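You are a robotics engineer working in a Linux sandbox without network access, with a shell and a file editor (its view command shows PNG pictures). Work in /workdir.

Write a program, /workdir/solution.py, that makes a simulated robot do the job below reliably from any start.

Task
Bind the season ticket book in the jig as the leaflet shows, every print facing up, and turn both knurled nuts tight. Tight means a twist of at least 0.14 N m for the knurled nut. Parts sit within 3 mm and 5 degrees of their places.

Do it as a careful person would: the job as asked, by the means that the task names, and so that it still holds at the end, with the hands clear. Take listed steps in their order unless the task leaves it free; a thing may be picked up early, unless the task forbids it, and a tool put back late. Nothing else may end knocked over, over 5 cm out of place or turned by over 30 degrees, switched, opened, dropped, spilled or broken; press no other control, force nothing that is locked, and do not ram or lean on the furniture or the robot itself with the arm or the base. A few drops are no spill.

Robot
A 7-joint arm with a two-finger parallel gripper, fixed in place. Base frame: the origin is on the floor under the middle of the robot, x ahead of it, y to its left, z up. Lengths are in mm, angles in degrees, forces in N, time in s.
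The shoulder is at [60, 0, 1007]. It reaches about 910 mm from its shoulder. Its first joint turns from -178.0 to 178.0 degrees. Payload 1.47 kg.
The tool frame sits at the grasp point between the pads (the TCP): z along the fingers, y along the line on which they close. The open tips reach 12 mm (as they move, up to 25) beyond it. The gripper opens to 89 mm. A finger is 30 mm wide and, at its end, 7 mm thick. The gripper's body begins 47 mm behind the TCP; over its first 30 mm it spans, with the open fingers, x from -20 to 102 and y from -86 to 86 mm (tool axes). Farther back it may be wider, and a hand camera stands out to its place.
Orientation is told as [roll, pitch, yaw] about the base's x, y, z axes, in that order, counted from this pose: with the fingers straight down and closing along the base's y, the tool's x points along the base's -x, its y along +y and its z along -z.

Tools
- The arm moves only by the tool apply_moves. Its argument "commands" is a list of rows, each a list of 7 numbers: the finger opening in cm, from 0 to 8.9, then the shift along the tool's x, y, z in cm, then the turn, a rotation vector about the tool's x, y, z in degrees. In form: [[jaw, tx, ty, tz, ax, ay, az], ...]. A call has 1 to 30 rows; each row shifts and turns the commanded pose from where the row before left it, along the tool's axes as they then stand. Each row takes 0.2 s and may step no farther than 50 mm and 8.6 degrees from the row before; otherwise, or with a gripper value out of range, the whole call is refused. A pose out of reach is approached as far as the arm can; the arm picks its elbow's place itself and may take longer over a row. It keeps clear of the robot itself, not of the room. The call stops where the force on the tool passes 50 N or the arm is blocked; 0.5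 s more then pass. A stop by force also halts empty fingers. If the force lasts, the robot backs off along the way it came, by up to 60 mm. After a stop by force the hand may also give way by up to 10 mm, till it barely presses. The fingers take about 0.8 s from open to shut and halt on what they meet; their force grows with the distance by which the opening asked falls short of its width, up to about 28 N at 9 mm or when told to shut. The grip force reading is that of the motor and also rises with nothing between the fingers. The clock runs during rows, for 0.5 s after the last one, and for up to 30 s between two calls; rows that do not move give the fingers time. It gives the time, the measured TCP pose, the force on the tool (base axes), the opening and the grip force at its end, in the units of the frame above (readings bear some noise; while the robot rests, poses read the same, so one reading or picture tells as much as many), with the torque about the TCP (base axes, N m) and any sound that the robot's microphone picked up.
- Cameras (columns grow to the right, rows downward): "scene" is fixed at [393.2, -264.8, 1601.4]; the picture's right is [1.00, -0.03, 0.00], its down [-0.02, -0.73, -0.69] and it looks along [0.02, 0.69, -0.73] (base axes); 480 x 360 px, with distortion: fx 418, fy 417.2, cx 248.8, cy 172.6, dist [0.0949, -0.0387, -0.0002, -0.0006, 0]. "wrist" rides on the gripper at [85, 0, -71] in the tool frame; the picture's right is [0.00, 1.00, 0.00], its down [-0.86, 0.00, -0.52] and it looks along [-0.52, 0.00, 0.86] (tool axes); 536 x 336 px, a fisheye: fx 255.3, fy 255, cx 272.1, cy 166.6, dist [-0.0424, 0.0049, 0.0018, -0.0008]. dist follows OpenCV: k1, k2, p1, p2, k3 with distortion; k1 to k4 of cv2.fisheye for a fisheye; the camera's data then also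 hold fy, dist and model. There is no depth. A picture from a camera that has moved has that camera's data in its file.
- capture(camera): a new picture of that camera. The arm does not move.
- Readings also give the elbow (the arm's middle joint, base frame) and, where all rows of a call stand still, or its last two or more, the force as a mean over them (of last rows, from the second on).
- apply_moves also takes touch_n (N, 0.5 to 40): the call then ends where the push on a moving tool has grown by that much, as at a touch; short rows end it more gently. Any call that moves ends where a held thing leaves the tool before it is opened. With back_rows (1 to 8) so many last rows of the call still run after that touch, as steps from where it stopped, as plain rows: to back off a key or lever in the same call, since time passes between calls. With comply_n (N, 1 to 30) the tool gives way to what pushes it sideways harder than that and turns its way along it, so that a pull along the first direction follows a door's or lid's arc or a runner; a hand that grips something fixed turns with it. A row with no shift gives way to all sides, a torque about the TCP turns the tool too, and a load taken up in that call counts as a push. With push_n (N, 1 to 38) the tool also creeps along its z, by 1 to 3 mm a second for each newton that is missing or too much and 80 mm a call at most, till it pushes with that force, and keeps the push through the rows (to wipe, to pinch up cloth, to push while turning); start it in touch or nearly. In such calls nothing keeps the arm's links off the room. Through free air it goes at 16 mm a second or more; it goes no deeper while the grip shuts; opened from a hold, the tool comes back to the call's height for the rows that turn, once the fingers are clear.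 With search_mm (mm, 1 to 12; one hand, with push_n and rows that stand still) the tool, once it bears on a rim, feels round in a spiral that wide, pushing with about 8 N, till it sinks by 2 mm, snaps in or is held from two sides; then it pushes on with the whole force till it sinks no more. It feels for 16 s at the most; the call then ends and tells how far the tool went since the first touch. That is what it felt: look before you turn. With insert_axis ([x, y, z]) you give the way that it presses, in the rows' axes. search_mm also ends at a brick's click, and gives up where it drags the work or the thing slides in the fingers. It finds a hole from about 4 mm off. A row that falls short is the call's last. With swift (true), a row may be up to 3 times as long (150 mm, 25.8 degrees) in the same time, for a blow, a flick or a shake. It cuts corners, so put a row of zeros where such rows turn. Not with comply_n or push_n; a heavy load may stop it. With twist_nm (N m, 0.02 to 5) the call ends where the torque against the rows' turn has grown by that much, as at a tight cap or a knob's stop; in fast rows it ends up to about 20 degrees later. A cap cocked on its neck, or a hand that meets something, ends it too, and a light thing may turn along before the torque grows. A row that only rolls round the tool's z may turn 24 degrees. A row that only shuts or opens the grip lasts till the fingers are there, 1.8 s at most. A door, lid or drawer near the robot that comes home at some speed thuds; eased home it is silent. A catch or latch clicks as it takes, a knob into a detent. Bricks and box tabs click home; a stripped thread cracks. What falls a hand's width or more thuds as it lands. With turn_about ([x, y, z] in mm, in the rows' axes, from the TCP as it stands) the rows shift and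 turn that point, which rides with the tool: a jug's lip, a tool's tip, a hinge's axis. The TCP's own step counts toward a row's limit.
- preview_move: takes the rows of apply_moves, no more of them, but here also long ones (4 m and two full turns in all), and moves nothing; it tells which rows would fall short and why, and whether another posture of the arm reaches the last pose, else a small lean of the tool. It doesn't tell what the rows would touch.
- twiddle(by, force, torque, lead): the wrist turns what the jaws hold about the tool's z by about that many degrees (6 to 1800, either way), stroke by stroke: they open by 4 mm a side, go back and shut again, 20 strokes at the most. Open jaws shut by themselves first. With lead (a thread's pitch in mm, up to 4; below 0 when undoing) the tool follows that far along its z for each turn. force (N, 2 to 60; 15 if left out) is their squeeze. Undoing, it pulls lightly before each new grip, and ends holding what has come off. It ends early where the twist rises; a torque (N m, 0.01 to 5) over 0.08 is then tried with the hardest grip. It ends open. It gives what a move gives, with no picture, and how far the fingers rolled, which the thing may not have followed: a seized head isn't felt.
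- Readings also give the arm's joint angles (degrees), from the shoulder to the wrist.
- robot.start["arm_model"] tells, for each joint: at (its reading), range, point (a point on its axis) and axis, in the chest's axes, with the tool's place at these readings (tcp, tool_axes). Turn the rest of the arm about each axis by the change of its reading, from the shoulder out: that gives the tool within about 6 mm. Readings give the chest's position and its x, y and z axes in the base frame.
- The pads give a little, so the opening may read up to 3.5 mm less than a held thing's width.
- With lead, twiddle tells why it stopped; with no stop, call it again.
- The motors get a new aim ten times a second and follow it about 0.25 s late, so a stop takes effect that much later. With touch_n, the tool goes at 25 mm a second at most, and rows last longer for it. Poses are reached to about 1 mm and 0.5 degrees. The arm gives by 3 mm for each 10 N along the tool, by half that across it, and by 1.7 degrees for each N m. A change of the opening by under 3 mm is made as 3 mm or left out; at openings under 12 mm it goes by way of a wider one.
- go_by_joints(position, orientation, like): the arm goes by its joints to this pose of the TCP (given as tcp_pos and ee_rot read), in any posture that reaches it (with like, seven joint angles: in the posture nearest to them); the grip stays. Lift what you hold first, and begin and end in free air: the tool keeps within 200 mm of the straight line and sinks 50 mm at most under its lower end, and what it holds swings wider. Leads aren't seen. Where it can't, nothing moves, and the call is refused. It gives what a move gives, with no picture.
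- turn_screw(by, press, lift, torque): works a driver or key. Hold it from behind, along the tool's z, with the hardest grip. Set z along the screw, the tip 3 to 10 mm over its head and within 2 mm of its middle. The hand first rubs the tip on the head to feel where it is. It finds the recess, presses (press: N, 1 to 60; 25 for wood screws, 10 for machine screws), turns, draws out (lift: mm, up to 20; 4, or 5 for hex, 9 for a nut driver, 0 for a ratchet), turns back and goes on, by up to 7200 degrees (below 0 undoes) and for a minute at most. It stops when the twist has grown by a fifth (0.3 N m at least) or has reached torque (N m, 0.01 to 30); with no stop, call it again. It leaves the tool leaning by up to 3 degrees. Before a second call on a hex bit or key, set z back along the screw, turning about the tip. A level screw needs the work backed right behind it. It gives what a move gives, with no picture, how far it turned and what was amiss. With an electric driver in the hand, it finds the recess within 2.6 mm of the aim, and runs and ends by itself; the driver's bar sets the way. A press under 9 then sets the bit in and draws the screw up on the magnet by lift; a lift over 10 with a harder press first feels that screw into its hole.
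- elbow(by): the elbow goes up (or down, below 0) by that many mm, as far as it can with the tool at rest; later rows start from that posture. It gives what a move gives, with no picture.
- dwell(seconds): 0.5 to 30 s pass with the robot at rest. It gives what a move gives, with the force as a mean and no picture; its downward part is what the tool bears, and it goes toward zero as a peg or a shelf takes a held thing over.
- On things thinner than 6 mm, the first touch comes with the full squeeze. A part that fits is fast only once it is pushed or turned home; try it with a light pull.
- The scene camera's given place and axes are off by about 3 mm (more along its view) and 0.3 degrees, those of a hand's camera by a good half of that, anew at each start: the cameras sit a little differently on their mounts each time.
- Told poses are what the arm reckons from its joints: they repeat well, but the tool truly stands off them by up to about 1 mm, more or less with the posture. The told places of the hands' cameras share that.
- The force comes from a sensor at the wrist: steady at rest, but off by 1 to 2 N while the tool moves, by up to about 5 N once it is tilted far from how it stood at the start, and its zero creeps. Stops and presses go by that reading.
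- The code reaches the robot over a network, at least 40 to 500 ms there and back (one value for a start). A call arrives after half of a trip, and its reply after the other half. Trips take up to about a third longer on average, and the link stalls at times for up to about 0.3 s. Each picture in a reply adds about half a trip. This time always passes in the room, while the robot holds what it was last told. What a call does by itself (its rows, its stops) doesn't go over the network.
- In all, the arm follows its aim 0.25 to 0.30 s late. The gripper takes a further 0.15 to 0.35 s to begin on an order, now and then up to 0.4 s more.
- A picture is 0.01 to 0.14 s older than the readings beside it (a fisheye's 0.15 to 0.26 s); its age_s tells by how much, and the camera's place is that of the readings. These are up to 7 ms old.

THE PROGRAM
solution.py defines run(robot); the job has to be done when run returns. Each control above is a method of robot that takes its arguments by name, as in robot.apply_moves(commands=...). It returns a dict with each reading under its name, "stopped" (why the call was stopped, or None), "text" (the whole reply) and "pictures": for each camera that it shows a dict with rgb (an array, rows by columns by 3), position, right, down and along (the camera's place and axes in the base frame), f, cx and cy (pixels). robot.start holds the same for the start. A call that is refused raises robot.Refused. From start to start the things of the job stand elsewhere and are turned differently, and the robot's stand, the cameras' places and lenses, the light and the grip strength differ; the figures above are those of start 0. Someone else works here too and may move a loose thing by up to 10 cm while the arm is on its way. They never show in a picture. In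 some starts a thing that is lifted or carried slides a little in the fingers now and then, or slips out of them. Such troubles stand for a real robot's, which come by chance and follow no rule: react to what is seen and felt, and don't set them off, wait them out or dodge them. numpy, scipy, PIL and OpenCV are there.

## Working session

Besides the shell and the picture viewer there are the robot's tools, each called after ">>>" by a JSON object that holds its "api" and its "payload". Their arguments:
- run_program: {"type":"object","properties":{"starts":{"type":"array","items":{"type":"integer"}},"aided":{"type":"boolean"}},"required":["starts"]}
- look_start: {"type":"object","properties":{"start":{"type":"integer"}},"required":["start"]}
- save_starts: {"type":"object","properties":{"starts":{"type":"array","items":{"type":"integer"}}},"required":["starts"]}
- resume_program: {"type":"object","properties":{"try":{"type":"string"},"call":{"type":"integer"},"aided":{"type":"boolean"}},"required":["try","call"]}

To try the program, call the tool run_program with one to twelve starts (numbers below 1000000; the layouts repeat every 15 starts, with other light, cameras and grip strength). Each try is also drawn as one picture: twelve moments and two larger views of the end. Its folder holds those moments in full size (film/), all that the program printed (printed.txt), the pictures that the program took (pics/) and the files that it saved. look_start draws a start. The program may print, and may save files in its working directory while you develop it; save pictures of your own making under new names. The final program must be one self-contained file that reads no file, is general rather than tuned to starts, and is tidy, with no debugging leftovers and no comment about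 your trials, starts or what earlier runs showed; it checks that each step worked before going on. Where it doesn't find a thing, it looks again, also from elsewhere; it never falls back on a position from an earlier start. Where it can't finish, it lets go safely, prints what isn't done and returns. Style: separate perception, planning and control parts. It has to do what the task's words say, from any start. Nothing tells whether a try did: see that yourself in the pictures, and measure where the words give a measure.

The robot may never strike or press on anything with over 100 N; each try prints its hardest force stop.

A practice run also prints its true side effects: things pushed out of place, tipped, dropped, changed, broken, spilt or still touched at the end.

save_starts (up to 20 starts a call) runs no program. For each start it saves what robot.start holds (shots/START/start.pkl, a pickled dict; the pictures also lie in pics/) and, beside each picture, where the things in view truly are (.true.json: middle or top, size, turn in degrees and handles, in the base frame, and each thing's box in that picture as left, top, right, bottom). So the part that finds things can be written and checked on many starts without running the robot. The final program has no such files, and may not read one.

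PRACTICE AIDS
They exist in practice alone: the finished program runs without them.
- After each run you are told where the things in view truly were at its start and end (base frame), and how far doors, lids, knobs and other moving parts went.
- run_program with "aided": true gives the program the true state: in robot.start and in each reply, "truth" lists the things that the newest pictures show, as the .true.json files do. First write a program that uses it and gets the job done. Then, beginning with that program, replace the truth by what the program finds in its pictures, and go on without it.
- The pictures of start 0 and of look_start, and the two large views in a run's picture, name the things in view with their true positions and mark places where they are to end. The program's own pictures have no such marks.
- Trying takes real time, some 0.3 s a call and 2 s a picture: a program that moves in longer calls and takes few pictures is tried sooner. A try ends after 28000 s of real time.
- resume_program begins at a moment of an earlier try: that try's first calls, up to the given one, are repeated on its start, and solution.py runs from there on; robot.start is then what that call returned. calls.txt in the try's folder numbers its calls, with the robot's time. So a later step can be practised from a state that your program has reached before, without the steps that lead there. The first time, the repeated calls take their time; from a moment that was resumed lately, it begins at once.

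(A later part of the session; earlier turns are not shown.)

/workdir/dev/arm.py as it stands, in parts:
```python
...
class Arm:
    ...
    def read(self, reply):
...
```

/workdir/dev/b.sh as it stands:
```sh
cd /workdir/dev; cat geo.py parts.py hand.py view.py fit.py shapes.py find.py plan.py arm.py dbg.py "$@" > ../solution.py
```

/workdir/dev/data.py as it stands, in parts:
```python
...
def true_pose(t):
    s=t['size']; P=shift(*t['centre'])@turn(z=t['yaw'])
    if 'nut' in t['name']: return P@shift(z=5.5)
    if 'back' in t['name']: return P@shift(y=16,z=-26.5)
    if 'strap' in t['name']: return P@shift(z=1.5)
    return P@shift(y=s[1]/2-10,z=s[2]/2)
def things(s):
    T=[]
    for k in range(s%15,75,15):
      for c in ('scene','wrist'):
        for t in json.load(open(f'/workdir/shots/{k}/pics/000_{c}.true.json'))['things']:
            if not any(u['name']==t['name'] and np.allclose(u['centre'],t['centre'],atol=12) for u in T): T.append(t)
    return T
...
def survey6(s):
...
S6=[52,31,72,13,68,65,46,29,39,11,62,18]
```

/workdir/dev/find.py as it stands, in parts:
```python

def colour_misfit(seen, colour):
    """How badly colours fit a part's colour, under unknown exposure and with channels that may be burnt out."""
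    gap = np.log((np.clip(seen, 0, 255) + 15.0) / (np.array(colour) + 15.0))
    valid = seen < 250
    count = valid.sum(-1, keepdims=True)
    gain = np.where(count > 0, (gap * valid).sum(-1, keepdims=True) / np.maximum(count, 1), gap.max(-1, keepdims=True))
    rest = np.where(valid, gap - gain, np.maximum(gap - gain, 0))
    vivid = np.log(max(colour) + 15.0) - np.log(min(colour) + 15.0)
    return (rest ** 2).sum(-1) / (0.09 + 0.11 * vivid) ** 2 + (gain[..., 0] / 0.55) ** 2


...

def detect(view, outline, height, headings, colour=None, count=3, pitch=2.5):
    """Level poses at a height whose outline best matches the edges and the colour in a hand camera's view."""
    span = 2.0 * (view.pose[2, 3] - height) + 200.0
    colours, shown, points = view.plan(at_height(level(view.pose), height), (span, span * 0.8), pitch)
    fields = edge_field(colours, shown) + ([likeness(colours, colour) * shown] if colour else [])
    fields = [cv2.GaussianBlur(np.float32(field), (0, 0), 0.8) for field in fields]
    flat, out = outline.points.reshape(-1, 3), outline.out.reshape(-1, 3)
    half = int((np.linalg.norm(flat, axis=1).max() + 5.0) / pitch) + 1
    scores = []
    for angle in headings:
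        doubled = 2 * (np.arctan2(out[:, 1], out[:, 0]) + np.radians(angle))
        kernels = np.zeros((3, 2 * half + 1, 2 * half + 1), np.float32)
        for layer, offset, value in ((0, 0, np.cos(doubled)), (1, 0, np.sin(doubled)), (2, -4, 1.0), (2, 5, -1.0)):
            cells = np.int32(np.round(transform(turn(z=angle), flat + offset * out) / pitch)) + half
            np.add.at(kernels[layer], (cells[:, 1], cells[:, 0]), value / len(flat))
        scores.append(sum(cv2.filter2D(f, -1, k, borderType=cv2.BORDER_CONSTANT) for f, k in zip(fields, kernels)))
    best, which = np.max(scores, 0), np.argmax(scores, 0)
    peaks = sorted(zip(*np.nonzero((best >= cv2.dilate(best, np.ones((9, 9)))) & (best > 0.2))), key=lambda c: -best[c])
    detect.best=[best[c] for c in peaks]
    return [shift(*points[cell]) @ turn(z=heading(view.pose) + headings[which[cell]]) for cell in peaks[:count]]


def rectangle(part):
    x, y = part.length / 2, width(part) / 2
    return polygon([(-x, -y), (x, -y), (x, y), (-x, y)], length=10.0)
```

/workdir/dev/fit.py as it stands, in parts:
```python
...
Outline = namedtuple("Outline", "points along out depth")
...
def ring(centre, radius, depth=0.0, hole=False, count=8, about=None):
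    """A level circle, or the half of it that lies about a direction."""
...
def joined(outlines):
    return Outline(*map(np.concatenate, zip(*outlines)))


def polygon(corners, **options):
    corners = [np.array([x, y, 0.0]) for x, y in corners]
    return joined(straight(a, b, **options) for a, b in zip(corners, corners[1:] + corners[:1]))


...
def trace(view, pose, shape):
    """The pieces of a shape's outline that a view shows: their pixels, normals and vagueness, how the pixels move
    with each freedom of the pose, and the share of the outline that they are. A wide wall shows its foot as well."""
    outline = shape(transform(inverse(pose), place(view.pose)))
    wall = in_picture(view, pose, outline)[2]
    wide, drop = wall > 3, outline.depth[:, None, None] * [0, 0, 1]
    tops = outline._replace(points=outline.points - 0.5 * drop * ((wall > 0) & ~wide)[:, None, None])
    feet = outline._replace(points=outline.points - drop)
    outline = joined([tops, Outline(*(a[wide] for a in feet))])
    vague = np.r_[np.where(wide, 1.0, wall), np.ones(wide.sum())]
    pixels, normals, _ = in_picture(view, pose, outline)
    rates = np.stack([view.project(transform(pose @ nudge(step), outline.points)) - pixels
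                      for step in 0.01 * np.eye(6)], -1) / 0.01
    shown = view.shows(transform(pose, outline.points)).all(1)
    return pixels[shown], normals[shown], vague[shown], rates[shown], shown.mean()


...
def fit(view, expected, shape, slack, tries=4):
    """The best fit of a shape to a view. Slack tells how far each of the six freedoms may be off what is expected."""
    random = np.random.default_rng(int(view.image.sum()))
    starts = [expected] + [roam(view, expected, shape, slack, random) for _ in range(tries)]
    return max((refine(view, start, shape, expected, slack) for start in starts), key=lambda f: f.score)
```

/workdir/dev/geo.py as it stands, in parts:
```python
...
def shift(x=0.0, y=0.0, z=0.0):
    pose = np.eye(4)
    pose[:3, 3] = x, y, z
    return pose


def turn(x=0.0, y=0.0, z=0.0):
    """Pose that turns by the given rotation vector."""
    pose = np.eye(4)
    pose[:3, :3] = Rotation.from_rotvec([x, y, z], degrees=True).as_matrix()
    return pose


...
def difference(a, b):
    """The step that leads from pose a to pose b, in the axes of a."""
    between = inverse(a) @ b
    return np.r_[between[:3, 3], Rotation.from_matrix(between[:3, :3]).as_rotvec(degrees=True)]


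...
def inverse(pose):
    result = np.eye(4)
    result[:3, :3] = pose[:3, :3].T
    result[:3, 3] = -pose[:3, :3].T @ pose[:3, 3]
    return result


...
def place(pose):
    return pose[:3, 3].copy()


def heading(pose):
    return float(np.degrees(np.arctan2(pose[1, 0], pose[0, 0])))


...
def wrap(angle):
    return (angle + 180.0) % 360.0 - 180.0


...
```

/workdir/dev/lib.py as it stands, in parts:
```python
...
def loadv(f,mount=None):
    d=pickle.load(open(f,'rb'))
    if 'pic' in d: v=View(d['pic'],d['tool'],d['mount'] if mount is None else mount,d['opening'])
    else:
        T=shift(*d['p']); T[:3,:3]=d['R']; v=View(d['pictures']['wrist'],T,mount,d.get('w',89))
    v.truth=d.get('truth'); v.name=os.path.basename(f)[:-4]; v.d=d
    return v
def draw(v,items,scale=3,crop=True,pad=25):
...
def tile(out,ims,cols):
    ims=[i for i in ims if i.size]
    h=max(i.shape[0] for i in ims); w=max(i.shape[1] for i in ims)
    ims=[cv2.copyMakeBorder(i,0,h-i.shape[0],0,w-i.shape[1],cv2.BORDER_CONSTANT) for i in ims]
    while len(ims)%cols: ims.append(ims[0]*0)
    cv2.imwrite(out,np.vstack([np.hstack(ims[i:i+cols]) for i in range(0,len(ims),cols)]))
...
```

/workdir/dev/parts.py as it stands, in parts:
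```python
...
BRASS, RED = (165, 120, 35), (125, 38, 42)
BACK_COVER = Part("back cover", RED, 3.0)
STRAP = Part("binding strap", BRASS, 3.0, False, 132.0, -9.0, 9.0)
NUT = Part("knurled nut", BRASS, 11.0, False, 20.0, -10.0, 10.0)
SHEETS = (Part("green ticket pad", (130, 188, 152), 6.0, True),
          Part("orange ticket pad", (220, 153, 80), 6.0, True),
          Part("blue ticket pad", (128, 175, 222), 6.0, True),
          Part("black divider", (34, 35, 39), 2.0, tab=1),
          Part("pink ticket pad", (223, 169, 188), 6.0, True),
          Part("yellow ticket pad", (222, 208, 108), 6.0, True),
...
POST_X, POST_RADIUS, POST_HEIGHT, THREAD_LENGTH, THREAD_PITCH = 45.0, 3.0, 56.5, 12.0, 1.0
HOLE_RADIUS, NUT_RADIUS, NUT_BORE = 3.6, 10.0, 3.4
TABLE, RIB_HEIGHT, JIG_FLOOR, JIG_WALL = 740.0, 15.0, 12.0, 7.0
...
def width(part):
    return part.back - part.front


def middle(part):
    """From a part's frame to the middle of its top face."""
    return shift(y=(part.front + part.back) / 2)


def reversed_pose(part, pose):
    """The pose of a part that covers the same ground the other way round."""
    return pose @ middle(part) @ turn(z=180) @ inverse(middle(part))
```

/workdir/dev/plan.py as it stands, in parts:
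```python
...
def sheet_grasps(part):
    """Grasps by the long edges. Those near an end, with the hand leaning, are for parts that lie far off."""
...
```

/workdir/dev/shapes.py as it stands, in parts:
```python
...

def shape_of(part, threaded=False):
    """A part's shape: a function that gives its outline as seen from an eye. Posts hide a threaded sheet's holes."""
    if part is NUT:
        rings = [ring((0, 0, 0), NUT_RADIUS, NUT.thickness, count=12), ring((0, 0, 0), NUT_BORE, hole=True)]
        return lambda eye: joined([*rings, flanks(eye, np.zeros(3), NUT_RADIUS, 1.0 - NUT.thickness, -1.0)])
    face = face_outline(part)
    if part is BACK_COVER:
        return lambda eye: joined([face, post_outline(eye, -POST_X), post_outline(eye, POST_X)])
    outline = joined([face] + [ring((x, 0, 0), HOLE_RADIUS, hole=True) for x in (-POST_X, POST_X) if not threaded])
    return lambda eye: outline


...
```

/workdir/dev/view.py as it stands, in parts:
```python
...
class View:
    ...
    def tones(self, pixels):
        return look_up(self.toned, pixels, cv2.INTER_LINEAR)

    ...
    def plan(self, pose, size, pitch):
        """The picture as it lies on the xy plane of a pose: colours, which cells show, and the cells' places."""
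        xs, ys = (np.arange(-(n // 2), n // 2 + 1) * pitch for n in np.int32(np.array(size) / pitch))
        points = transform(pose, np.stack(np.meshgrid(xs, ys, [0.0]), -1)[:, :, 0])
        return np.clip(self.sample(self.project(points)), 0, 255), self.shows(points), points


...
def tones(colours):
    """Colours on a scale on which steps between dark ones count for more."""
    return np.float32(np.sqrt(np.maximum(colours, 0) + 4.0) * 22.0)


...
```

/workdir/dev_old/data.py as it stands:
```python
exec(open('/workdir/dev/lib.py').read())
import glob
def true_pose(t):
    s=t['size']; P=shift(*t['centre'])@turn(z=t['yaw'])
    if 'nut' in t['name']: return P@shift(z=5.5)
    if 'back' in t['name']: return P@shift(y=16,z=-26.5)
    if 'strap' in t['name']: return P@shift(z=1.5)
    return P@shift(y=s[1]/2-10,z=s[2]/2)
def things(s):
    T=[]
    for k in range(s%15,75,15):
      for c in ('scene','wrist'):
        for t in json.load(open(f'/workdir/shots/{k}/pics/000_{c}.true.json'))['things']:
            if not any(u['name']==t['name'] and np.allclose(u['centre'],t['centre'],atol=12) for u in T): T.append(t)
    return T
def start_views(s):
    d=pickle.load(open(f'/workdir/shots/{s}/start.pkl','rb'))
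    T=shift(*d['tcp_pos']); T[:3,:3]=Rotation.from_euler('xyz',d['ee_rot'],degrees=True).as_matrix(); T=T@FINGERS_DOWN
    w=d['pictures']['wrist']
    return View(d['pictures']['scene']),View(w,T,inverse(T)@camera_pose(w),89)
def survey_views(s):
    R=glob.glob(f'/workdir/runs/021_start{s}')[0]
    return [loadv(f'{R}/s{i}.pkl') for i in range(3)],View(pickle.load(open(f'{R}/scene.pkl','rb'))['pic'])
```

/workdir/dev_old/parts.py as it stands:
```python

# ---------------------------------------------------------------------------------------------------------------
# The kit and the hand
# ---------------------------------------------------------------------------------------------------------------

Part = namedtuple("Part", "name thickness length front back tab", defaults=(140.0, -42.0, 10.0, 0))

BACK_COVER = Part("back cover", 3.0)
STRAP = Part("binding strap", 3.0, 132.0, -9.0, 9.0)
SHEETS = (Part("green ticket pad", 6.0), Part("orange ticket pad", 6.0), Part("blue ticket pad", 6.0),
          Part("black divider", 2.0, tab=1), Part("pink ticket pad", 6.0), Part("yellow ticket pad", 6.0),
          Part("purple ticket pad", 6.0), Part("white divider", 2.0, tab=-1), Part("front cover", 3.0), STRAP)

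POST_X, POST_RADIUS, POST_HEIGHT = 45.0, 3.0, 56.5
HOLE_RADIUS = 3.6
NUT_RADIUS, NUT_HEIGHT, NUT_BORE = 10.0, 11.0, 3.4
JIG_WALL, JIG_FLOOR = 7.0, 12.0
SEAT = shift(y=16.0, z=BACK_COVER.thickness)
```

View /workdir/v/a.png

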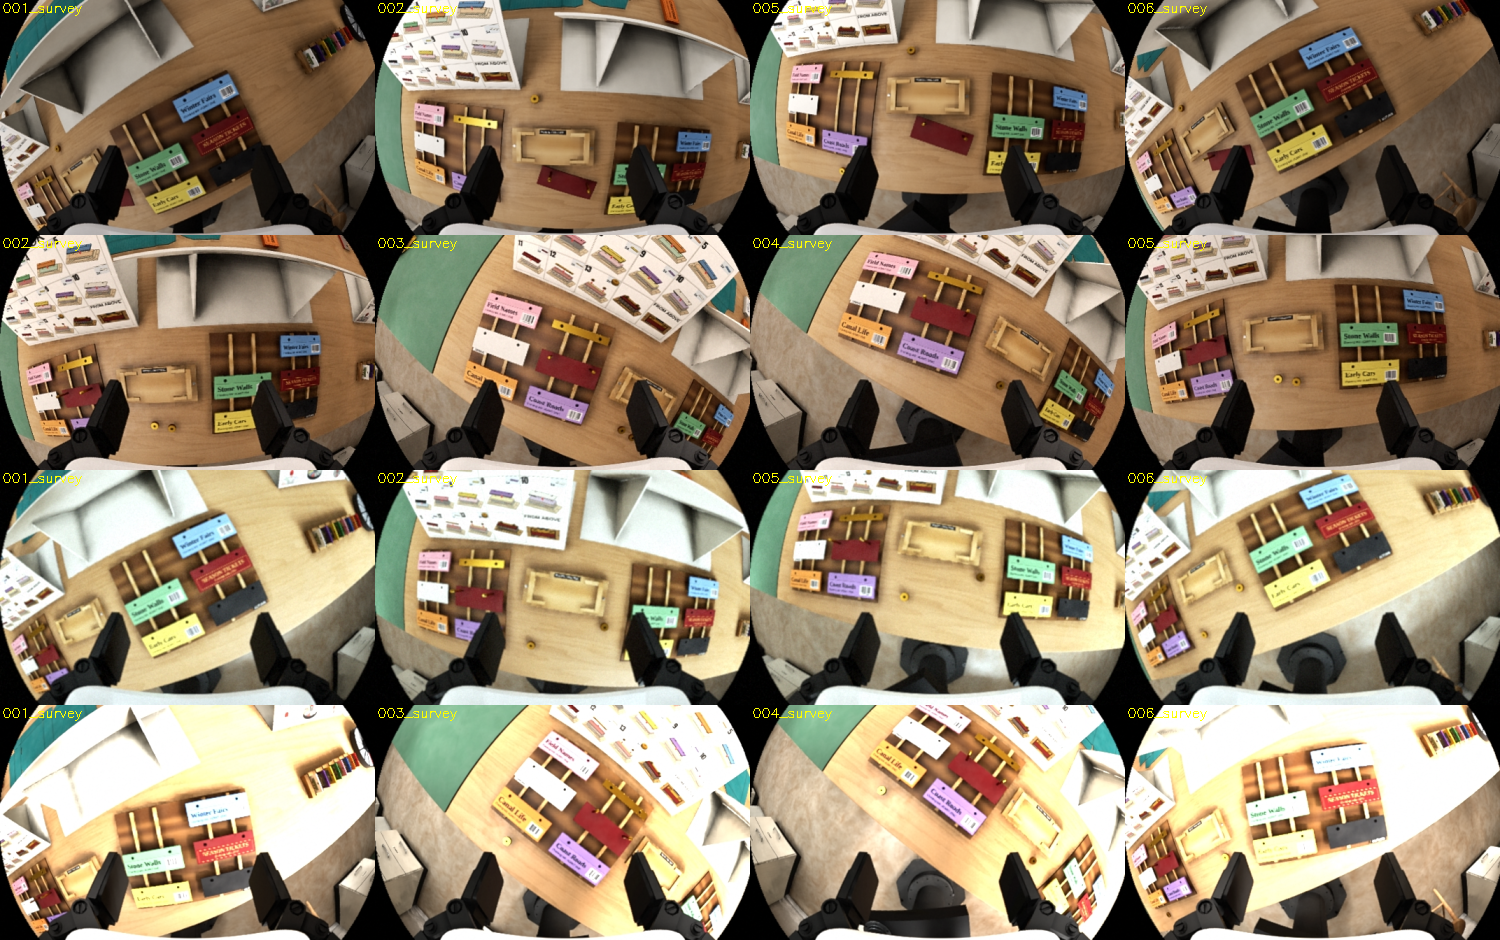

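```bash
cd /workdir/dev; python3 - <<'E'
s=open('find.py').read()
s=s.replace('''    detect.best=[best[c] for c in peaks]
    return [shift(*points[cell]) @ turn(z=heading(view.pose) + headings[which[cell]]) for cell in peaks[:count]]''',
'''    return [Lead(best[cell], shift(*points[cell]) @ turn(z=heading(view.pose) + headings[which[cell]]), view)
            for cell in peaks[:count]]''')
s=s.replace('''def detect(view, outline, height, headings, colour=None, count=3, pitch=2.5):''','''def detect(view, outline, height, headings, pitch, colour=None, count=3):''')
s=s.replace('''def colour_misfit''','''Lead = namedtuple("Lead", "score pose view")


def colour_misfit''',1)
s+='''

def face_colours(view, part, pose):
    """The colours on a part's top face, if a view shows most of it."""
    colours, shown, _ = view.plan(pose @ middle(part), (part.length - 7.0, width(part) - 7.0), 2.0)
    return colours[shown] if shown.mean() > 0.5 else None


def colour_margin(part, pose, views):
    """By how much the colour at a place is more like the part's than like that of any other thing about."""
    faces = [face_colours(view, part, pose) for view in views]
    seen = np.array([np.median(face, 0) for face in faces if face is not None]).reshape(-1, 3)
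    rivals = {p.colour for p in SHEETS if width(p) == width(part)} - {part.colour} | set(WOODS)
    misfit = [np.minimum(colour_misfit(seen, colour), 12.0).sum() for colour in (part.colour, *rivals)]
    return (min(misfit[1:]) - misfit[0]) / max(1, len(seen))


def ink(view, part, pose):
    """The share of a part's face that differs from its ground colour."""
    face = face_colours(view, part, pose)
    if face is None:
        return 0.0
    return np.mean(np.linalg.norm(tones(face) - tones(np.median(face, 0)), axis=-1) > 45.0)


def leads_for(part, view):
    if part is NUT:
        return detect(view, shape_of(NUT)(np.array([1.0, 0, 300])), TABLE + 9.0, [0], 1.5, BRASS, count=4)
    leads = detect(view, rectangle(part), TABLE + RIB_HEIGHT, np.arange(0, 180, 6), 3.0 if part is STRAP else 4.0, part.colour)
    return [lead._replace(pose=lead.pose @ inverse(middle(part))) for lead in leads]
'''
open('find.py','w').write(s)
s=open('parts.py').read()
s=s.replace('''BACK_COVER = Part''','''WOODS = ((200, 160, 115), (120, 75, 45))
BACK_COVER = Part''')
open('parts.py','w').write(s)
E
cat > t14.py <<'E'
exec(open('/workdir/dev/data.py').read())
import time
rows={}
for s in S6:
    W,S=survey6(s); T=things(s); t0=time.time()
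    for part in (BACK_COVER,*SHEETS,NUT):
        L=sorted((l for v in W for l in leads_for(part,v)),key=lambda l:-l.score)
        tt=[t for t in T if t['name']==part.name]; good=[]; bad=[]
        for l in L:
            ok=any(np.linalg.norm(place(l.pose@middle(part))[:2]-t['centre'][:2])<18 for t in tt)
            if part.colour==RED and not ok and any(np.linalg.norm(place(l.pose@middle(part))[:2]-t['centre'][:2])<18 for t in T if 'cover' in t['name']): continue
            (good if ok else bad).append((l.score,colour_margin(part,l.pose,W+S),ink(l.view,part,l.pose)))
        bad=[b for b in bad if b[1]>-1] or [(0,0,0)]
        g=good[0] if good else (0,0,0); b=bad[0]
        rows.setdefault(part.name,[]).append('%.2f %4.1f %.2f|%.2f %4.1f'%(*g,*b[:2]))
    print(s,round(time.time()-t0,1),end='; ')
print()
for k,v in rows.items(): print(k); print(*v[:6],sep='   '); print(*v[6:],sep='   ')
E
python3 t14.py
```

```text
52 33.2; 31 31.4; 72 34.1; 13 34.7; 68 35.0; 65 34.8; 46 34.3; 29 33.7; 39 33.9; 11 35.0; 62 33.5; 18 34.6; 
back cover
1.14  6.7 0.05|0.53  2.2   0.90  4.4 0.05|0.67  4.1   1.10  3.4 0.04|0.00  0.0   1.04  4.4 0.08|0.61  2.9   0.86  6.0 0.03|0.62  5.6   0.89  4.0 0.05|0.53  0.7
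0.90  5.3 0.04|0.63  4.4   1.20  5.3 0.06|0.58  0.8   0.89  4.5 0.02|0.67  0.3   0.85  6.1 0.02|0.58  5.2   0.92  5.2 0.18|0.70  3.7   1.10  4.8 0.07|0.62  0.7
green ticket pad
1.24  7.3 0.27|0.00  0.0   1.17  5.6 0.26|0.00  0.0   1.28  5.3 0.26|0.00  0.0   1.20  6.9 0.25|0.00  0.0   1.24  6.6 0.28|0.58  4.3   1.25  5.5 0.28|0.61  5.8
1.29  5.7 0.25|0.00  0.0   1.34  4.7 0.28|0.00  0.0   1.30  5.4 0.25|0.00  0.0   1.17 -0.1 0.10|1.20 -0.5   1.28  4.5 0.26|0.62  4.2   1.31  4.6 0.22|0.00  0.0
orange ticket pad
0.91  1.3 0.29|0.95  1.3   0.84  1.0 0.30|0.88  0.5   0.97 -0.3 0.28|0.95 -1.0   0.87  1.3 0.27|0.98  0.2   1.06  0.5 0.32|1.14 -0.2   0.97  0.4 0.28|1.01 -0.9
0.83  1.3 0.28|0.88 -0.4   0.91  1.4 0.34|0.76 -0.4   0.87  1.5 0.30|0.57 -0.7   0.78  1.1 0.28|0.63  0.3   0.82  0.8 0.30|0.00  0.0   0.95  1.4 0.30|0.69  1.2
blue ticket pad
1.29  6.4 0.30|0.78  5.7   1.35  6.0 0.29|0.00  0.0   1.26 10.1 0.28|0.68  9.8   1.33  6.0 0.26|0.00  0.0   1.30  6.6 0.29|0.77  7.2   1.30  8.3 0.28|0.00  0.0
1.25  8.3 0.28|0.00  0.0   1.31  3.3 0.25|0.68  3.4   1.28  4.0 0.21|0.00  0.0   1.21  0.0 0.08|0.00  0.0   1.34  5.9 0.25|0.00  0.0   1.30  2.3 0.18|0.00  0.0
black divider
0.86  7.0 0.01|0.56  5.7   0.79  9.2 0.01|0.00  0.0   1.07 10.2 0.01|0.71  0.1   0.72  8.3 0.01|0.00  0.0   0.84  9.4 0.02|0.70  2.0   1.06  9.3 0.02|0.57 -0.1
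0.99 10.4 0.02|0.68 -0.3   1.02  3.1 0.02|0.00  0.0   1.04  5.1 0.03|0.00  0.0   0.78 -1.3 0.04|0.00  0.0   1.14  6.3 0.02|0.00  0.0   0.94  4.6 0.02|0.00  0.0
pink ticket pad
1.28  3.2 0.18|0.65 -0.8   1.28  2.6 0.20|0.67 -0.4   1.17  1.6 0.18|0.54 -0.5   1.31  2.8 0.18|0.72 -0.0   1.32  3.3 0.21|0.59 -0.7   1.29  2.4 0.20|0.00  0.0
1.27  2.2 0.20|0.63  0.7   1.28  3.5 0.23|0.00  0.0   1.27  2.7 0.18|0.64 -0.4   1.27  1.5 0.14|1.15 -0.9   1.23  1.9 0.16|0.78  0.6   1.33  3.0 0.18|0.71 -0.4
yellow ticket pad
1.01 -1.3 0.25|0.66 -0.3   0.87 -0.5 0.22|0.77 -0.9   1.16  1.0 0.26|0.96 -0.0   1.11 -0.2 0.25|0.64 -0.1   1.17  0.2 0.27|0.66  0.2   1.12  0.9 0.26|0.87 -0.5
0.99  0.4 0.26|0.66  0.5   1.12  0.9 0.23|0.74  0.8   0.85  1.2 0.22|0.59  1.1   0.82  0.0 0.19|0.00  0.0   1.03  1.2 0.25|0.85 -0.7   0.98  1.5 0.23|0.81 -0.9
purple ticket pad
1.26  3.2 0.24|0.00  0.0   1.30  1.9 0.24|0.76  1.9   1.31  3.8 0.21|0.00  0.0   1.34  2.2 0.25|0.00  0.0   1.32  5.0 0.24|0.00  0.0   1.34  3.0 0.23|0.00  0.0
1.33  4.0 0.25|0.00  0.0   1.30  2.1 0.26|0.89  2.1   1.32  4.1 0.28|0.00  0.0   1.33  3.2 0.29|1.13 -0.8   1.24  4.0 0.25|0.86  3.9   1.35  2.3 0.23|0.00  0.0
white divider
1.29  1.9 0.02|0.79  0.7   1.22  1.2 0.01|0.86  1.2   1.15  2.0 0.02|0.81  0.5   1.28  1.0 0.02|0.77  0.0   1.30  2.2 0.02|0.82  1.4   1.31  1.3 0.02|0.80  1.5
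1.29  2.1 0.02|0.79  1.8   1.28  1.3 0.02|0.87  2.1   1.32  1.8 0.02|0.85  2.4   1.21  0.9 0.01|1.30  0.1   0.73 -11.4 0.45|0.81  2.6   1.32  1.8 0.02|0.77 -0.1
front cover
0.73  5.8 0.24|0.53  2.2   0.75  6.5 0.28|0.67  4.1   0.86  4.7 0.25|0.00  0.0   0.77  5.0 0.22|0.61  2.9   0.75  6.1 0.24|0.62  5.6   0.85  5.7 0.25|0.53  0.7
0.80  3.7 0.26|0.63  4.4   0.89  3.7 0.32|0.58  0.8   0.89  3.3 0.28|0.67  0.3   0.73  1.5 0.26|0.58  5.2   0.91  3.5 0.25|0.70  3.7   0.91  3.6 0.23|0.62  0.7
binding strap
1.00  4.1 0.10|0.81  0.9   1.01  6.7 0.10|0.84  1.1   1.04  3.6 0.08|0.63  0.6   0.92  6.1 0.22|0.83  0.3   1.18  5.3 0.37|0.85 -0.9   1.05  4.3 0.18|0.65  0.1
0.98  6.7 0.10|0.70  0.9   0.88  8.5 0.34|0.63 -0.2   0.88  6.3 0.34|0.71  0.2   0.81  9.0 0.09|0.64  9.3   1.01  5.8 0.09|0.57 -0.9   0.91  6.8 0.22|0.74 -0.6
knurled nut
1.15  1.6 0.22|0.84  2.3   1.18  0.6 0.22|0.85  4.9   1.20  0.4 0.18|0.83  2.8   1.12  4.8 0.16|0.79  5.1   1.16  2.7 0.18|0.99  3.3   1.19  1.4 0.20|0.84  3.4
1.19  3.5 0.16|0.86  5.6   1.27  3.8 0.22|0.80  6.4   1.15  3.9 0.14|0.77  5.4   1.22  6.0 0.27|0.73  8.0   1.23  2.3 0.18|0.82  2.7   1.21  1.9 0.22|0.78  5.6
```

```bash
cd /workdir/dev; cat > t15.py <<'E'
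exec(open('/workdir/dev/data.py').read())
def white(views):
    px=np.concatenate([v.image[::2,::2].reshape(-1,3) for v in views]); px=px[px.max(1)<250]
    m=px.min(1); return np.median(px[m>np.percentile(m,94)],0)
out={}
for s in S6:
    W,S=survey6(s); T={t['name']:t for t in things(s)}
    for nm,V in (('w',W),('s',S)):
        wh=white(V); o=[]
        for part in SHEETS:
            F=[face_colours(v,part,true_pose(T[part.name])) for v in V]; c=np.median([np.median(f,0) for f in F if f is not None],0)
            o.append(c); out.setdefault((nm,part.name),[]).append((c,wh))
        if nm=='w': print(s,nm,wh.astype(int),*[c.astype(int) for c in o[:3]+o[4:8]])
for k,v in out.items():
    c=np.log(np.array([x[0] for x in v])+15); w=np.log(np.array([x[1] for x in v])+15); ok=np.array([x[0].max()<250 for x in v])
    ch=lambda a:a-a.mean(1,keepdims=True)
    print(k,'raw sd',ch(c)[ok].std(0),'wb sd',ch(c-w)[ok].std(0),'gain sd',c.mean(1)[ok].std().round(2),(c-w).mean(1)[ok].std().round(2),'col',(np.exp(np.median((c-w)[ok],0))*235-15).round())
E
python3 t15.py
```

```text
52 w [222 215 208] [ 92 138  97] [226 168  90] [ 81 114 153] [236 185 197] [191 170  75] [146 115 171] [239 235 230]
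31 w [233 218 205] [101 146  99] [239 168  87] [ 99 131 165] [247 187 193] [203 172  73] [180 140 190] [245 233 221]
72 w [198 208 218] [ 87 144 111] [213 172 100] [ 76 117 169] [214 183 208] [177 172  81] [160 142 207] [223 239 247]
13 w [215 199 188] [108 150 104] [214 138  68] [104 136 175] [219 152 161] [215 184  78] [162 120 170] [228 213 203]
68 w [186 184 186] [ 75 117  84] [163 105  53] [ 85 120 161] [173 120 136] [160 142  59] [112  88 139] [178 177 175]
65 w [217 210 208] [106 158 122] [226 173 101] [ 96 136 183] [235 187 205] [210 192  94] [172 144 200] [239 236 235]
46 w [225 227 228] [ 98 155 114] [245 183  99] [ 85 131 184] [244 196 214] [193 181  84] [168 140 204] [250 254 254]
29 w [236 234 227] [168 226 179] [249 181  97] [166 214 248] [252 200 211] [253 249 140] [206 171 229] [254 254 252]
39 w [230 239 233] [174 250 202] [242 174  87] [173 238 254] [253 211 225] [254 254 155] [190 163 231] [254 254 254]
11 w [228 209 184] [253 254 254] [254 218 113] [254 254 254] [254 253 254] [254 254 187] [231 182 254] [254 254 254]
62 w [230 235 237] [149 212 178] [222 171  94] [144 198 244] [229 187 206] [244 238 138] [184 157 224] [125  49  48]
18 w [229 225 216] [157 203 160] [203 142  68] [153 190 216] [207 156 164] [240 229 129] [171 140 189] [215 212 204]
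('w', 'green ticket pad') raw sd [0.04 0.03 0.04] wb sd [0.02 0.03 0.02] gain sd 0.21 0.16 col [103. 159. 118.]
('w', 'orange ticket pad') raw sd [0.05 0.01 0.05] wb sd [0.04 0.01 0.04] gain sd 0.13 0.09 col [226. 170.  94.]
('w', 'blue ticket pad') raw sd [0.06 0.01 0.06] wb sd [0.05 0.01 0.05] gain sd 0.19 0.16 col [100. 144. 193.]
('w', 'black divider') raw sd [0.04 0.01 0.04] wb sd [0.02 0.01 0.03] gain sd 0.47 0.44 col [22. 22. 24.]
('w', 'pink ticket pad') raw sd [0.04 0.02 0.03] wb sd [0.03 0.02 0.01] gain sd 0.12 0.08 col [234. 189. 207.]
('w', 'yellow ticket pad') raw sd [0.06 0.02 0.07] wb sd [0.04 0.02 0.06] gain sd 0.16 0.12 col [197. 183.  82.]
('w', 'purple ticket pad') raw sd [0.03 0.02 0.03] wb sd [0.01 0.02 0.02] gain sd 0.14 0.09 col [170. 142. 204.]
('w', 'white divider') raw sd [0.17 0.09 0.09] wb sd [0.18 0.09 0.09] gain sd 0.35 0.38 col [233. 236. 238.]
('w', 'front cover') raw sd [0.06 0.04 0.05] wb sd [0.04 0.03 0.03] gain sd 0.34 0.29 col [86. 23. 20.]
('w', 'binding strap') raw sd [0.05 0.03 0.07] wb sd [0.04 0.02 0.05] gain sd 0.15 0.13 col [141.  98.  27.]
('s', 'green ticket pad') raw sd [0.04 0.04 0.03] wb sd [0.03 0.04 0.03] gain sd 0.2 0.2 col [121. 168. 133.]
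('s', 'orange ticket pad') raw sd [0.1  0.03 0.13] wb sd [0.1  0.03 0.13] gain sd 0.15 0.14 col [205. 155.  87.]
('s', 'blue ticket pad') raw sd [0.06 0.01 0.06] wb sd [0.07 0.01 0.06] gain sd 0.19 0.2 col [117. 145. 186.]
('s', 'black divider') raw sd [0.04 0.02 0.04] wb sd [0.04 0.01 0.03] gain sd 0.5 0.48 col [29. 30. 33.]
('s', 'pink ticket pad') raw sd [0.03 0.02 0.02] wb sd [0.03 0.02 0.02] gain sd 0.1 0.08 col [210. 167. 182.]
('s', 'yellow ticket pad') raw sd [0.07 0.04 0.11] wb sd [0.07 0.04 0.12] gain sd 0.19 0.17 col [211. 196. 102.]
('s', 'purple ticket pad') raw sd [0.02 0.03 0.02] wb sd [0.01 0.03 0.03] gain sd 0.16 0.15 col [154. 128. 183.]
('s', 'white divider') raw sd [0.17 0.09 0.08] wb sd [0.18 0.09 0.08] gain sd 0.34 0.35 col [216. 221. 223.]
('s', 'front cover') raw sd [0.19 0.09 0.12] wb sd [0.2  0.08 0.12] gain sd 0.38 0.38 col [114.  36.  33.]
('s', 'binding strap') raw sd [0.15 0.08 0.23] wb sd [0.15 0.08 0.22] gain sd 0.43 0.43 col [131.  89.  34.]
```

```bash
cd /workdir/dev; cat > t16.py <<'E'
exec(open('/workdir/dev/data.py').read())
R='/workdir/runs/023_start1/'
ims=[]
for n,k in (('010_front',8),('011_front',8),('014_binding',9),('015_binding',9)):
    v=loadv(R+n+'.pkl'); part=SHEETS[k]; sh=shape_of(part)
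    G=[g for g in sheet_grasps(part)][:2]
    P=min((v.tool@inverse(g.tool) for g in G),key=lambda p:abs(wrap(heading(p)+45)))
    t=[t for t in v.truth if t['name']==part.name]
    for sl in (np.array([3,.4,4,6,3,.4]),np.array([1,.4,1,1,1,.4])):
        f=fit(v,P,sh,sl); print(n,difference(P,f.pose),round(f.support,2),round(f.score,2))
    ims.append(draw(v,[(f.pose,sh(None))],scale=3,pad=12))
tile('/workdir/v/a.png',ims,4)
E
python3 t16.py
```

```text
010_front [ 1.56  0.37 -1.63 -0.3  -0.09 -0.16] 0.68 1.26
010_front [ 1.35  0.32 -1.36 -0.21  0.04 -0.08] 0.68 1.26
011_front [-0.24  0.02 -0.47  0.69  0.63 -0.06] 0.71 1.33
011_front [-0.23  0.06 -0.5   0.54  0.63 -0.04] 0.74 1.36
014_binding [ 2.77 -0.05 -4.29 -1.88 -2.13 -0.19] 0.65 1.27
014_binding [ 0.94 -0.06 -2.27 -0.07 -0.47 -0.27] 0.6 1.19
015_binding [ 1.85  0.03 -1.99  0.19 -1.21  0.06] 0.72 1.3
015_binding [ 1.65  0.01 -1.72  0.31 -0.95  0.02] 0.68 1.25
```

View /workdir/v/a.png

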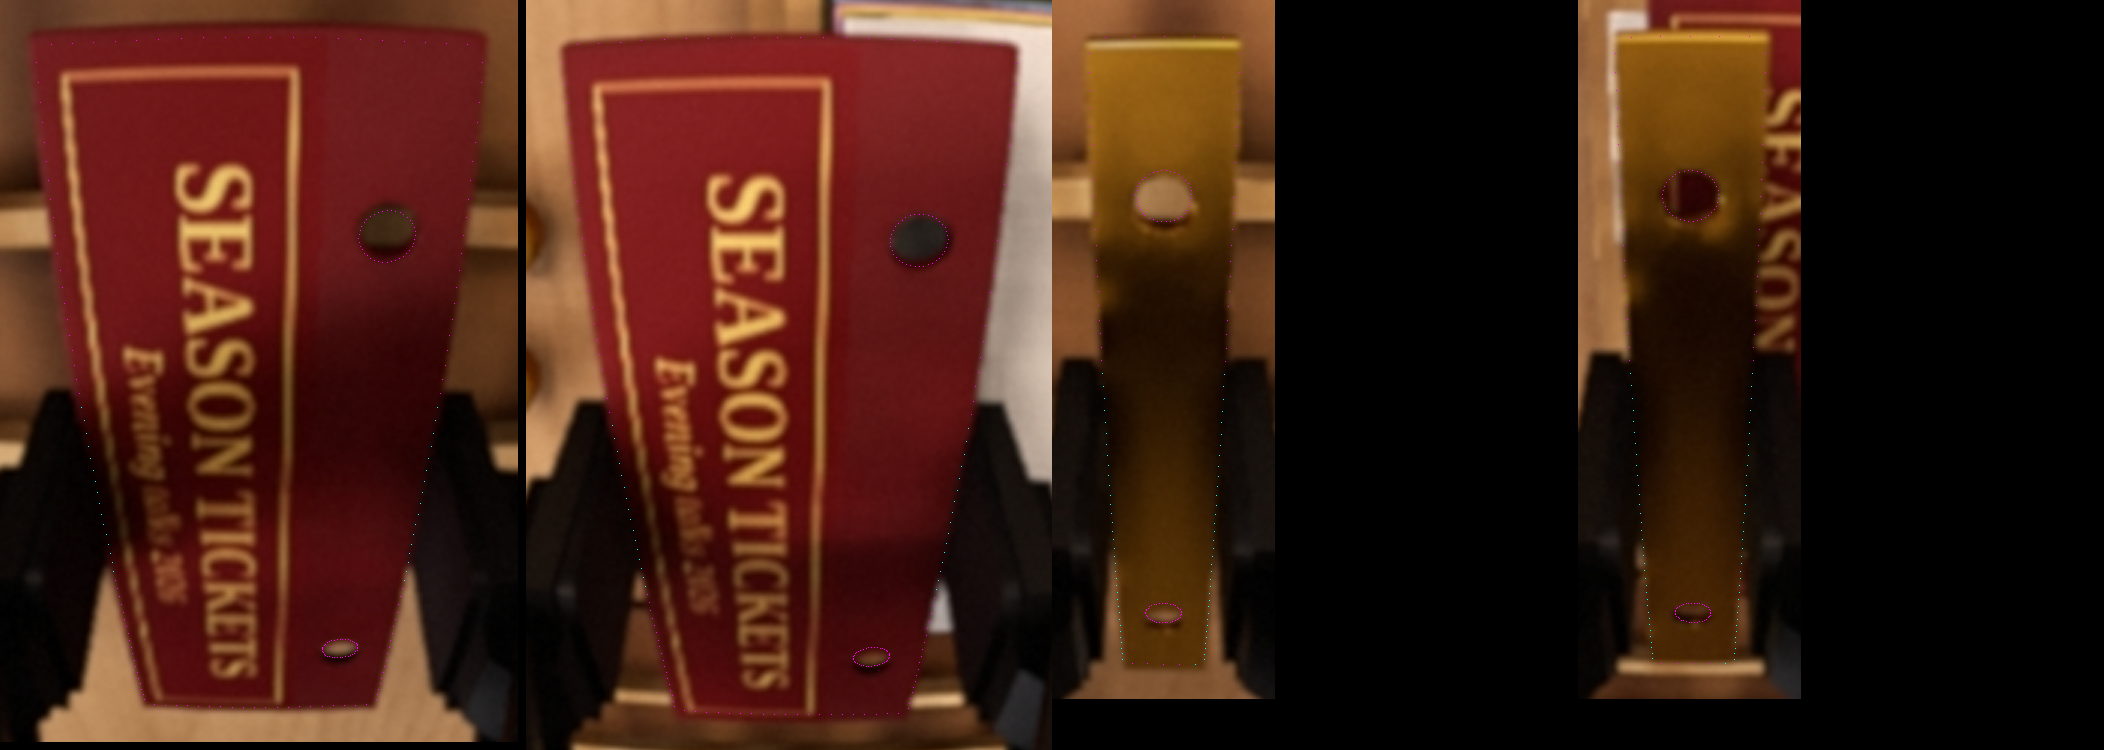

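```bash
cd /workdir/dev; python3 - <<'E'
s=open('shapes.py').read()
s=s.replace('''def shape_of(part, threaded=False):''','''def hole_outline(eye, x, depth):
    """A hole's rim, and what shows of its lower rim."""
    centre = np.array([x, 0, 0])
    lower = ring(centre - [0, 0, depth], HOLE_RADIUS, hole=True)
    through = lower.points + (eye - lower.points) * depth / (eye[2] + depth)
    shown = np.linalg.norm(through - centre, axis=-1).mean(1) < HOLE_RADIUS - 0.6
    return joined([ring(centre, HOLE_RADIUS, hole=True), chosen(lower, shown)])


def shape_of(part, threaded=False):''')
s=s.replace('''    outline = joined([face] + [ring((x, 0, 0), HOLE_RADIUS, hole=True) for x in (-POST_X, POST_X) if not threaded])
    return lambda eye: outline''','''    return lambda eye: joined([face] + [hole_outline(eye, x, part.thickness) for x in (-POST_X, POST_X) if not threaded])''')
open('shapes.py','w').write(s)
s=open('fit.py').read()
s=s.replace('''def polygon(''','''def chosen(outline, which):
    return Outline(*(a[which] for a in outline))


def polygon(''')
s=s.replace("Outline(*(a[wide] for a in feet))","chosen(feet, wide)")
open('fit.py','w').write(s)
E
cat > t17.py <<'E'
exec(open('/workdir/dev/data.py').read())
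import sys
names={p.name.split()[0]:p for p in SHEETS}
tot={}
for R in ('022_start1','022_start4','023_start1'):
    F=sorted(glob.glob(f'/workdir/runs/{R}/0*.pkl'))
    for n,part in names.items():
        f=[x for x in F if x.endswith(f'_{n}.pkl')]
        if len(f)<3: continue
        V=[loadv(x) for x in f]; V=V[-4:]; sh=shape_of(part)
        t=[t for t in V[0].truth if t['name']==part.name]
        held=[v for v in V if v.opening<width(part)+2]; o=[]
        for v in held:
            G=[g for g in sheet_grasps(part)][:2]
            P=min((v.tool@inverse(g.tool) for g in G),key=lambda p:abs(wrap(heading(p)+45)))
            f=fit(v,P,sh,np.array([3,.4,4,6,3,.4])); o.append((difference(P,f.pose),f.support))
        print(R[4:],n,*[f'{d} {s:.2f}' for d,s in o])
E
python3 t17.py
```

```text
start1 green [ 0.26 -0.01  0.18  0.23 -0.36 -0.2 ] 0.95 [ 0.36  0.09  0.21  0.29 -0.35 -0.15] 0.83
start1 orange [-0.35  0.05  0.31  0.61  0.16 -0.04] 0.95 [-0.14  0.13  0.17 -0.31  0.09 -0.08] 0.85
start1 blue [-0.09 -0.02 -0.63  0.37  0.12 -0.12] 0.93 [ 0.03  0.13 -0.51  0.05 -0.1  -0.01] 0.88
start1 black [ 0.58  0.12 -0.87 -0.69  0.28 -0.41] 0.79 [-0.12  0.07 -5.03 -0.14  0.06 -0.14] 0.84
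start1 pink [0.42 0.   0.28 0.15 0.37 0.12] 0.80 [0.55 0.07 0.21 0.18 0.35 0.07] 0.89
start1 yellow [-0.61  0.03  0.15  0.71 -0.11  0.07] 0.93 [-0.47  0.    0.07  0.45 -0.15  0.04] 0.93
start4 green [ 0.74  0.05 -0.68  0.02  0.05 -0.18] 0.91 [ 0.79  0.09 -0.72  0.04  0.01 -0.19] 0.93
start4 orange [-0.64  0.02 -0.06  0.34 -3.63 -0.  ] 1.00 [-0.48  0.06 -0.2  -0.14 -3.67 -0.11] 0.88
start4 blue [ 0.46  0.   -0.15 -0.1   0.43 -0.33] 0.96 [ 0.52  0.06 -0.17 -0.28  0.44 -0.33] 0.96
start4 black [ 1.27  0.01 -0.74 -0.25 -0.04  0.04] 0.88 [ 1.02 -0.18 -0.42  1.63  0.34  0.12] 0.69
start4 pink [ 0.55  0.07 -0.77 -0.43  0.13 -0.13] 0.96 [ 0.5   0.09 -0.78 -0.42  0.06 -0.16] 0.98
start4 yellow [ 0.34  0.08  1.1  -0.26  0.05  0.17] 0.96 [ 0.39  0.07  1.03 -0.29  0.02  0.11] 0.98
start1 purple [ 0.02  0.11 -0.31  0.07  0.16  0.  ] 0.91 [ 0.15  0.03 -0.33  0.06  0.22 -0.04] 0.93
start1 white [-0.24  0.04  0.89  0.07  0.33  0.34] 0.78 [-0.05  0.04  0.73 -0.    0.09  0.24] 0.83
start1 front [-0.46  0.12  0.82  0.59 -0.24 -0.11] 0.81 [-0.28  0.13  0.91  0.12  0.02 -0.03] 0.81
start1 binding [ 1.31 -0.07 -1.8  -0.5   0.89 -0.2 ] 0.63 [ 0.64 -0.09  0.09 10.33 -0.36 -0.04] 0.83
```

```bash
cd /workdir/dev; python3 - <<'E'
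s=open('find.py').read()
s=s[:s.index('def face_colours')]
s+='''def hue(colour):
    red, green, blue = colour
    return np.degrees(np.arctan2(np.sqrt(3.0) * (green - blue), 2.0 * red - green - blue))


def recognised(view, part, pose):
    """Whether the middle of a face has the part's colour, and print if it should."""
    colours, shown, _ = view.plan(pose @ middle(part), (min(64.0, part.length - 6), width(part) - 6), 1.0)
    if shown.mean() < 0.5:
        return False
    face = colours[shown]
    ground = np.median(face, 0)
    ink = np.mean(np.linalg.norm(tones(face) - tones(ground), axis=-1) > 45.0)
    recognised.last = (float(colour_misfit(ground, part.colour)), ink, wrap(hue(face.mean(0)) - hue(part.colour)))  #dbg
    if colour_misfit(ground, part.colour) > 9.0:
        return False
    if part in PADS and min(PADS, key=lambda pad: abs(wrap(hue(pad.colour) - hue(face.mean(0))))) is not part:
        return False
    return part.colour == BRASS or (ink > 0.12) == part.printed


def leads_for(part, view):
    if part is NUT:
        return detect(view, shape_of(NUT)(np.array([1.0, 0, 300])), TABLE + 9.0, [0], 1.5, BRASS, count=4)
    pitch = 3.0 if part is STRAP else 4.0
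    leads = detect(view, rectangle(part), TABLE + RIB_HEIGHT, np.arange(0, 180, 6), pitch, part.colour)
    return [lead._replace(pose=lead.pose @ inverse(middle(part))) for lead in leads]


def along_sight(view, pose, height):
    """The pose that lies at another height on the same line of sight."""
    sight = place(pose) - place(view.pose)
    return shift(*sight * (height - pose[2, 3]) / sight[2]) @ pose


def best_fit(view, part, poses, slack):
    """The best fit of a part that lies near one of these poses, either way round."""
    if part not in (NUT, STRAP):
        poses = [*poses, *(reversed_pose(part, pose) for pose in poses)]
    return max((fit(view, pose, shape_of(part), np.array(slack), tries=3) for pose in poses), key=lambda f: f.score)


def find(part, views, taken):
    """Yield the poses at which the views seem to show a part, the likeliest first, leaving out places that are taken."""
    taken = list(taken)
    leads = sorted((lead for view in views for lead in leads_for(part, view)), key=lambda lead: -lead.score)
    for score, pose, view in leads:
        spot = place(pose @ middle(part))[:2]
        if score < 0.5 or any(np.linalg.norm(spot - other[:2]) < 15.0 for other in taken):
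            continue
        if not recognised(view, part, pose):
            continue
        rests = [along_sight(view, pose, TABLE + height + part.thickness) for height in (0.0, RIB_HEIGHT)]
        found = best_fit(view, part, rests, (2, 2, 1, 0.1, 0.1, 0.1) if part is NUT else (3, 3, 3, 3, 4, 3))
        find.last = score, found.support, found.score  #dbg
        if found.support > 0.5:
            taken.append(spot)
            yield found.pose
'''
open('find.py','w').write(s)
s=open('parts.py').read()
s=s.replace('''WOODS = ((200, 160, 115), (120, 75, 45))
''','').replace('''          STRAP)
''','''          STRAP)
PADS = [part for part in SHEETS if part.name.endswith("pad")]
''')
open('parts.py','w').write(s)
E
cat > t18.py <<'E'
exec(open('/workdir/dev/data.py').read())
import time,sys,itertools
rows={}
for s in S6[int(sys.argv[1])::2]:
    W,S=survey6(s); T=things(s); t0=time.time()
    for part in (BACK_COVER,*SHEETS,NUT):
        tt=[true_pose(t) for t in T if t['name']==part.name]; o=''
        for P in itertools.islice(find(part,W,[]),3 if part is NUT else 1):
            Q=min(tt,key=lambda q:np.linalg.norm(place(q)-place(P))); d=difference(Q,P)
            if part is NUT: d[3:]=0
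            if part is STRAP: d[5]=wrap(2*d[5])/2
            e=np.linalg.norm(d[:3]); 
            o+=('%.0f,%.0f'%(e,np.linalg.norm(d[3:])) if e<12 else 'REV' if abs(d[5])>170 and e<45 else 'BAD')+'(%.0f %.0f %.0f)'%(find.last[0]*10,find.last[1]*10,recognised.last[0])
        rows.setdefault(part.name[:5],[]).append(o or 'NONE')
    print(s,round(time.time()-t0),end='; ')
print()
for k,v in rows.items(): print(k,*v,sep='  ')
E
python3 t18.py 0 > /tmp/o0 & python3 t18.py 1 > /tmp/o1; wait; cat /tmp/o0 /tmp/o1
```

```text
52 40; 72 39; 68 40; 46 39; 39 39; 62 37; 
back   2,0(11 9 0)  6,6(11 8 1)  3,1(9 7 1)  3,2(9 9 0)  4,4(9 8 0)  4,9(9 9 0)
green  3,1(12 9 1)  8,3(13 9 1)  4,2(12 9 1)  1,2(13 9 1)  1,1(13 9 0)  1,4(13 10 0)
orang  2,1(9 9 0)  3,3(10 10 0)  4,1(11 10 1)  4,2(8 9 0)  3,5(9 9 0)  3,2(8 9 0)
blue   6,3(13 10 1)  3,1(13 9 1)  3,2(13 10 1)  2,3(12 10 1)  2,2(13 9 0)  3,1(13 9 0)
black  2,2(9 10 1)  6,5(11 9 1)  2,4(8 9 2)  3,4(10 9 1)  3,4(10 9 1)  BAD(11 9 0)
pink   11,1(13 10 0)  4,1(12 9 1)  4,1(13 9 0)  4,6(13 10 0)  2,1(13 9 0)  2,1(12 10 0)
yello  BAD(7 6 1)  4,2(12 9 1)  2,1(12 9 2)  2,3(10 10 0)  REV(6 8 0)  NONE
purpl  3,1(13 9 0)  4,2(13 10 0)  1,1(13 9 0)  3,6(13 10 0)  3,2(13 10 0)  2,1(12 9 0)
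white  3,0(13 10 0)  4,1(12 10 1)  5,1(13 10 0)  4,1(13 10 0)  2,0(13 10 0)  BAD(11 10 2)
front  BAD(7 9 6)  4,10(9 8 1)  BAD(8 9 2)  BAD(8 9 1)  BAD(9 9 2)  2,14(9 9 0)
bindi  3,4(10 10 0)  BAD(10 10 0)  2,1(12 10 0)  BAD(10 10 0)  2,2(9 10 1)  BAD(10 10 0)
knurl  2,0(12 6 0)BAD(11 6 0)BAD(8 7 1)  3,0(12 9 0)3,0(11 6 1)BAD(8 6 0)  BAD(12 9 1)BAD(10 8 0)BAD(9 10 2)  3,0(12 9 0)BAD(12 8 0)BAD(9 5 0)  1,0(11 9 1)BAD(11 9 0)BAD(8 8 0)  1,0(12 9 0)2,0(11 8 0)BAD(8 8 0)
31 40; 13 40; 65 39; 29 39; 11 40; 18 38; 
back   3,1(9 9 0)  1,1(10 9 0)  3,1(9 9 0)  2,2(12 10 0)  3,4(9 8 0)  2,4(11 8 0)
green  3,1(12 9 1)  2,2(12 10 1)  3,1(12 10 0)  2,1(13 9 0)  1,1(11 9 1)  2,4(13 9 1)
orang  2,2(8 9 0)  6,1(9 9 0)  3,1(10 9 0)  2,1(9 10 0)  2,1(7 10 0)  2,1(10 10 0)
blue   2,2(13 9 0)  3,1(13 9 0)  2,1(13 9 0)  1,1(13 9 0)  NONE  2,6(13 10 1)
black  3,2(8 9 2)  1,6(7 8 2)  3,3(11 9 0)  4,5(10 9 1)  2,4(8 10 3)  3,4(9 9 1)
pink   4,0(13 10 0)  2,1(13 9 1)  5,2(13 9 0)  6,2(13 9 0)  2,1(13 9 0)  12,2(13 10 0)
yello  3,1(9 10 2)  BAD(6 6 1)  4,0(11 10 1)  REV(7 7 0)  BAD(9 9 0)  NONE
purpl  3,1(13 9 0)  3,1(13 9 0)  3,3(13 10 0)  2,3(13 10 0)  2,1(13 10 0)  2,1(14 10 0)
white  3,1(12 10 1)  2,0(13 10 1)  2,1(13 10 0)  2,1(13 10 0)  BAD(13 9 0)  1,1(13 10 0)
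front  2,17(7 10 1)  11,10(8 8 2)  3,2(8 8 0)  BAD(9 9 0)  3,5(7 9 2)  3,14(9 9 1)
bindi  BAD(10 10 0)  2,2(9 10 1)  BAD(10 9 0)  BAD(9 10 0)  BAD(8 10 0)  BAD(9 9 0)
knurl  BAD(12 9 0)2,0(10 10 1)BAD(9 7 0)  1,0(11 9 1)BAD(10 6 1)BAD(8 6 0)  3,0(12 10 1)BAD(12 8 0)BAD(8 8 1)  1,0(13 10 0)BAD(13 9 0)BAD(9 8 1)  2,0(12 8 0)3,0(11 9 0)BAD(7 8 1)  2,0(12 10 0)2,0(12 10 0)BAD(8 7 1)
```

```bash
cd /workdir/dev; cat > t19.py <<'E'
exec(open('/workdir/dev/data.py').read())
out={}
for s in S6:
    W,S=survey6(s); T={t['name']:t for t in things(s)}
    for part in (BACK_COVER,*SHEETS):
        for v in W:
            P=true_pose(T[part.name]); recognised.last=None
            if np.linalg.norm(place(P)-place(v.pose))>400: continue
            recognised(v,part,P)
            if recognised.last: out.setdefault(part.name,[]).append((s,*recognised.last))
for R in ('022_start1','022_start4','023_start1'):
    for f in sorted(glob.glob(f'/workdir/runs/{R}/0*.pkl')):
        for part in (BACK_COVER,*SHEETS):
            if f.endswith('_'+part.name.split()[0]+'.pkl'):
                v=loadv(f); t=[t for t in v.truth if t['name']==part.name]; recognised.last=None
                if t: recognised(v,part,true_pose(t[0]))
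                if recognised.last: out[part.name].append((-1,*recognised.last))
for k,v in out.items():
    v=np.array(v); o=[k[:6]]
    for m in ((v[:,0]>=0)&(v[:,0]!=11),v[:,0]==11,v[:,0]<0):
        a=v[m,1:]; o.append('mis %.1f ink %.2f-%.2f hue %4.0f %4.0f |'%(a[:,0].max(),a[:,1].min(),a[:,1].max(),a[:,2].min(),a[:,2].max()) if len(a) else '')
    print(*o)
print([round(hue(p.colour)) for p in SHEETS])
E
python3 t19.py
```

```text
Traceback (most recent call last):
  File "/workdir/dev/t19.py", line 17, in <module>
    if recognised.last: out[part.name].append((-1,*recognised.last))
                        ~~~^^^^^^^^^^^
KeyError: 'pink ticket pad'
```

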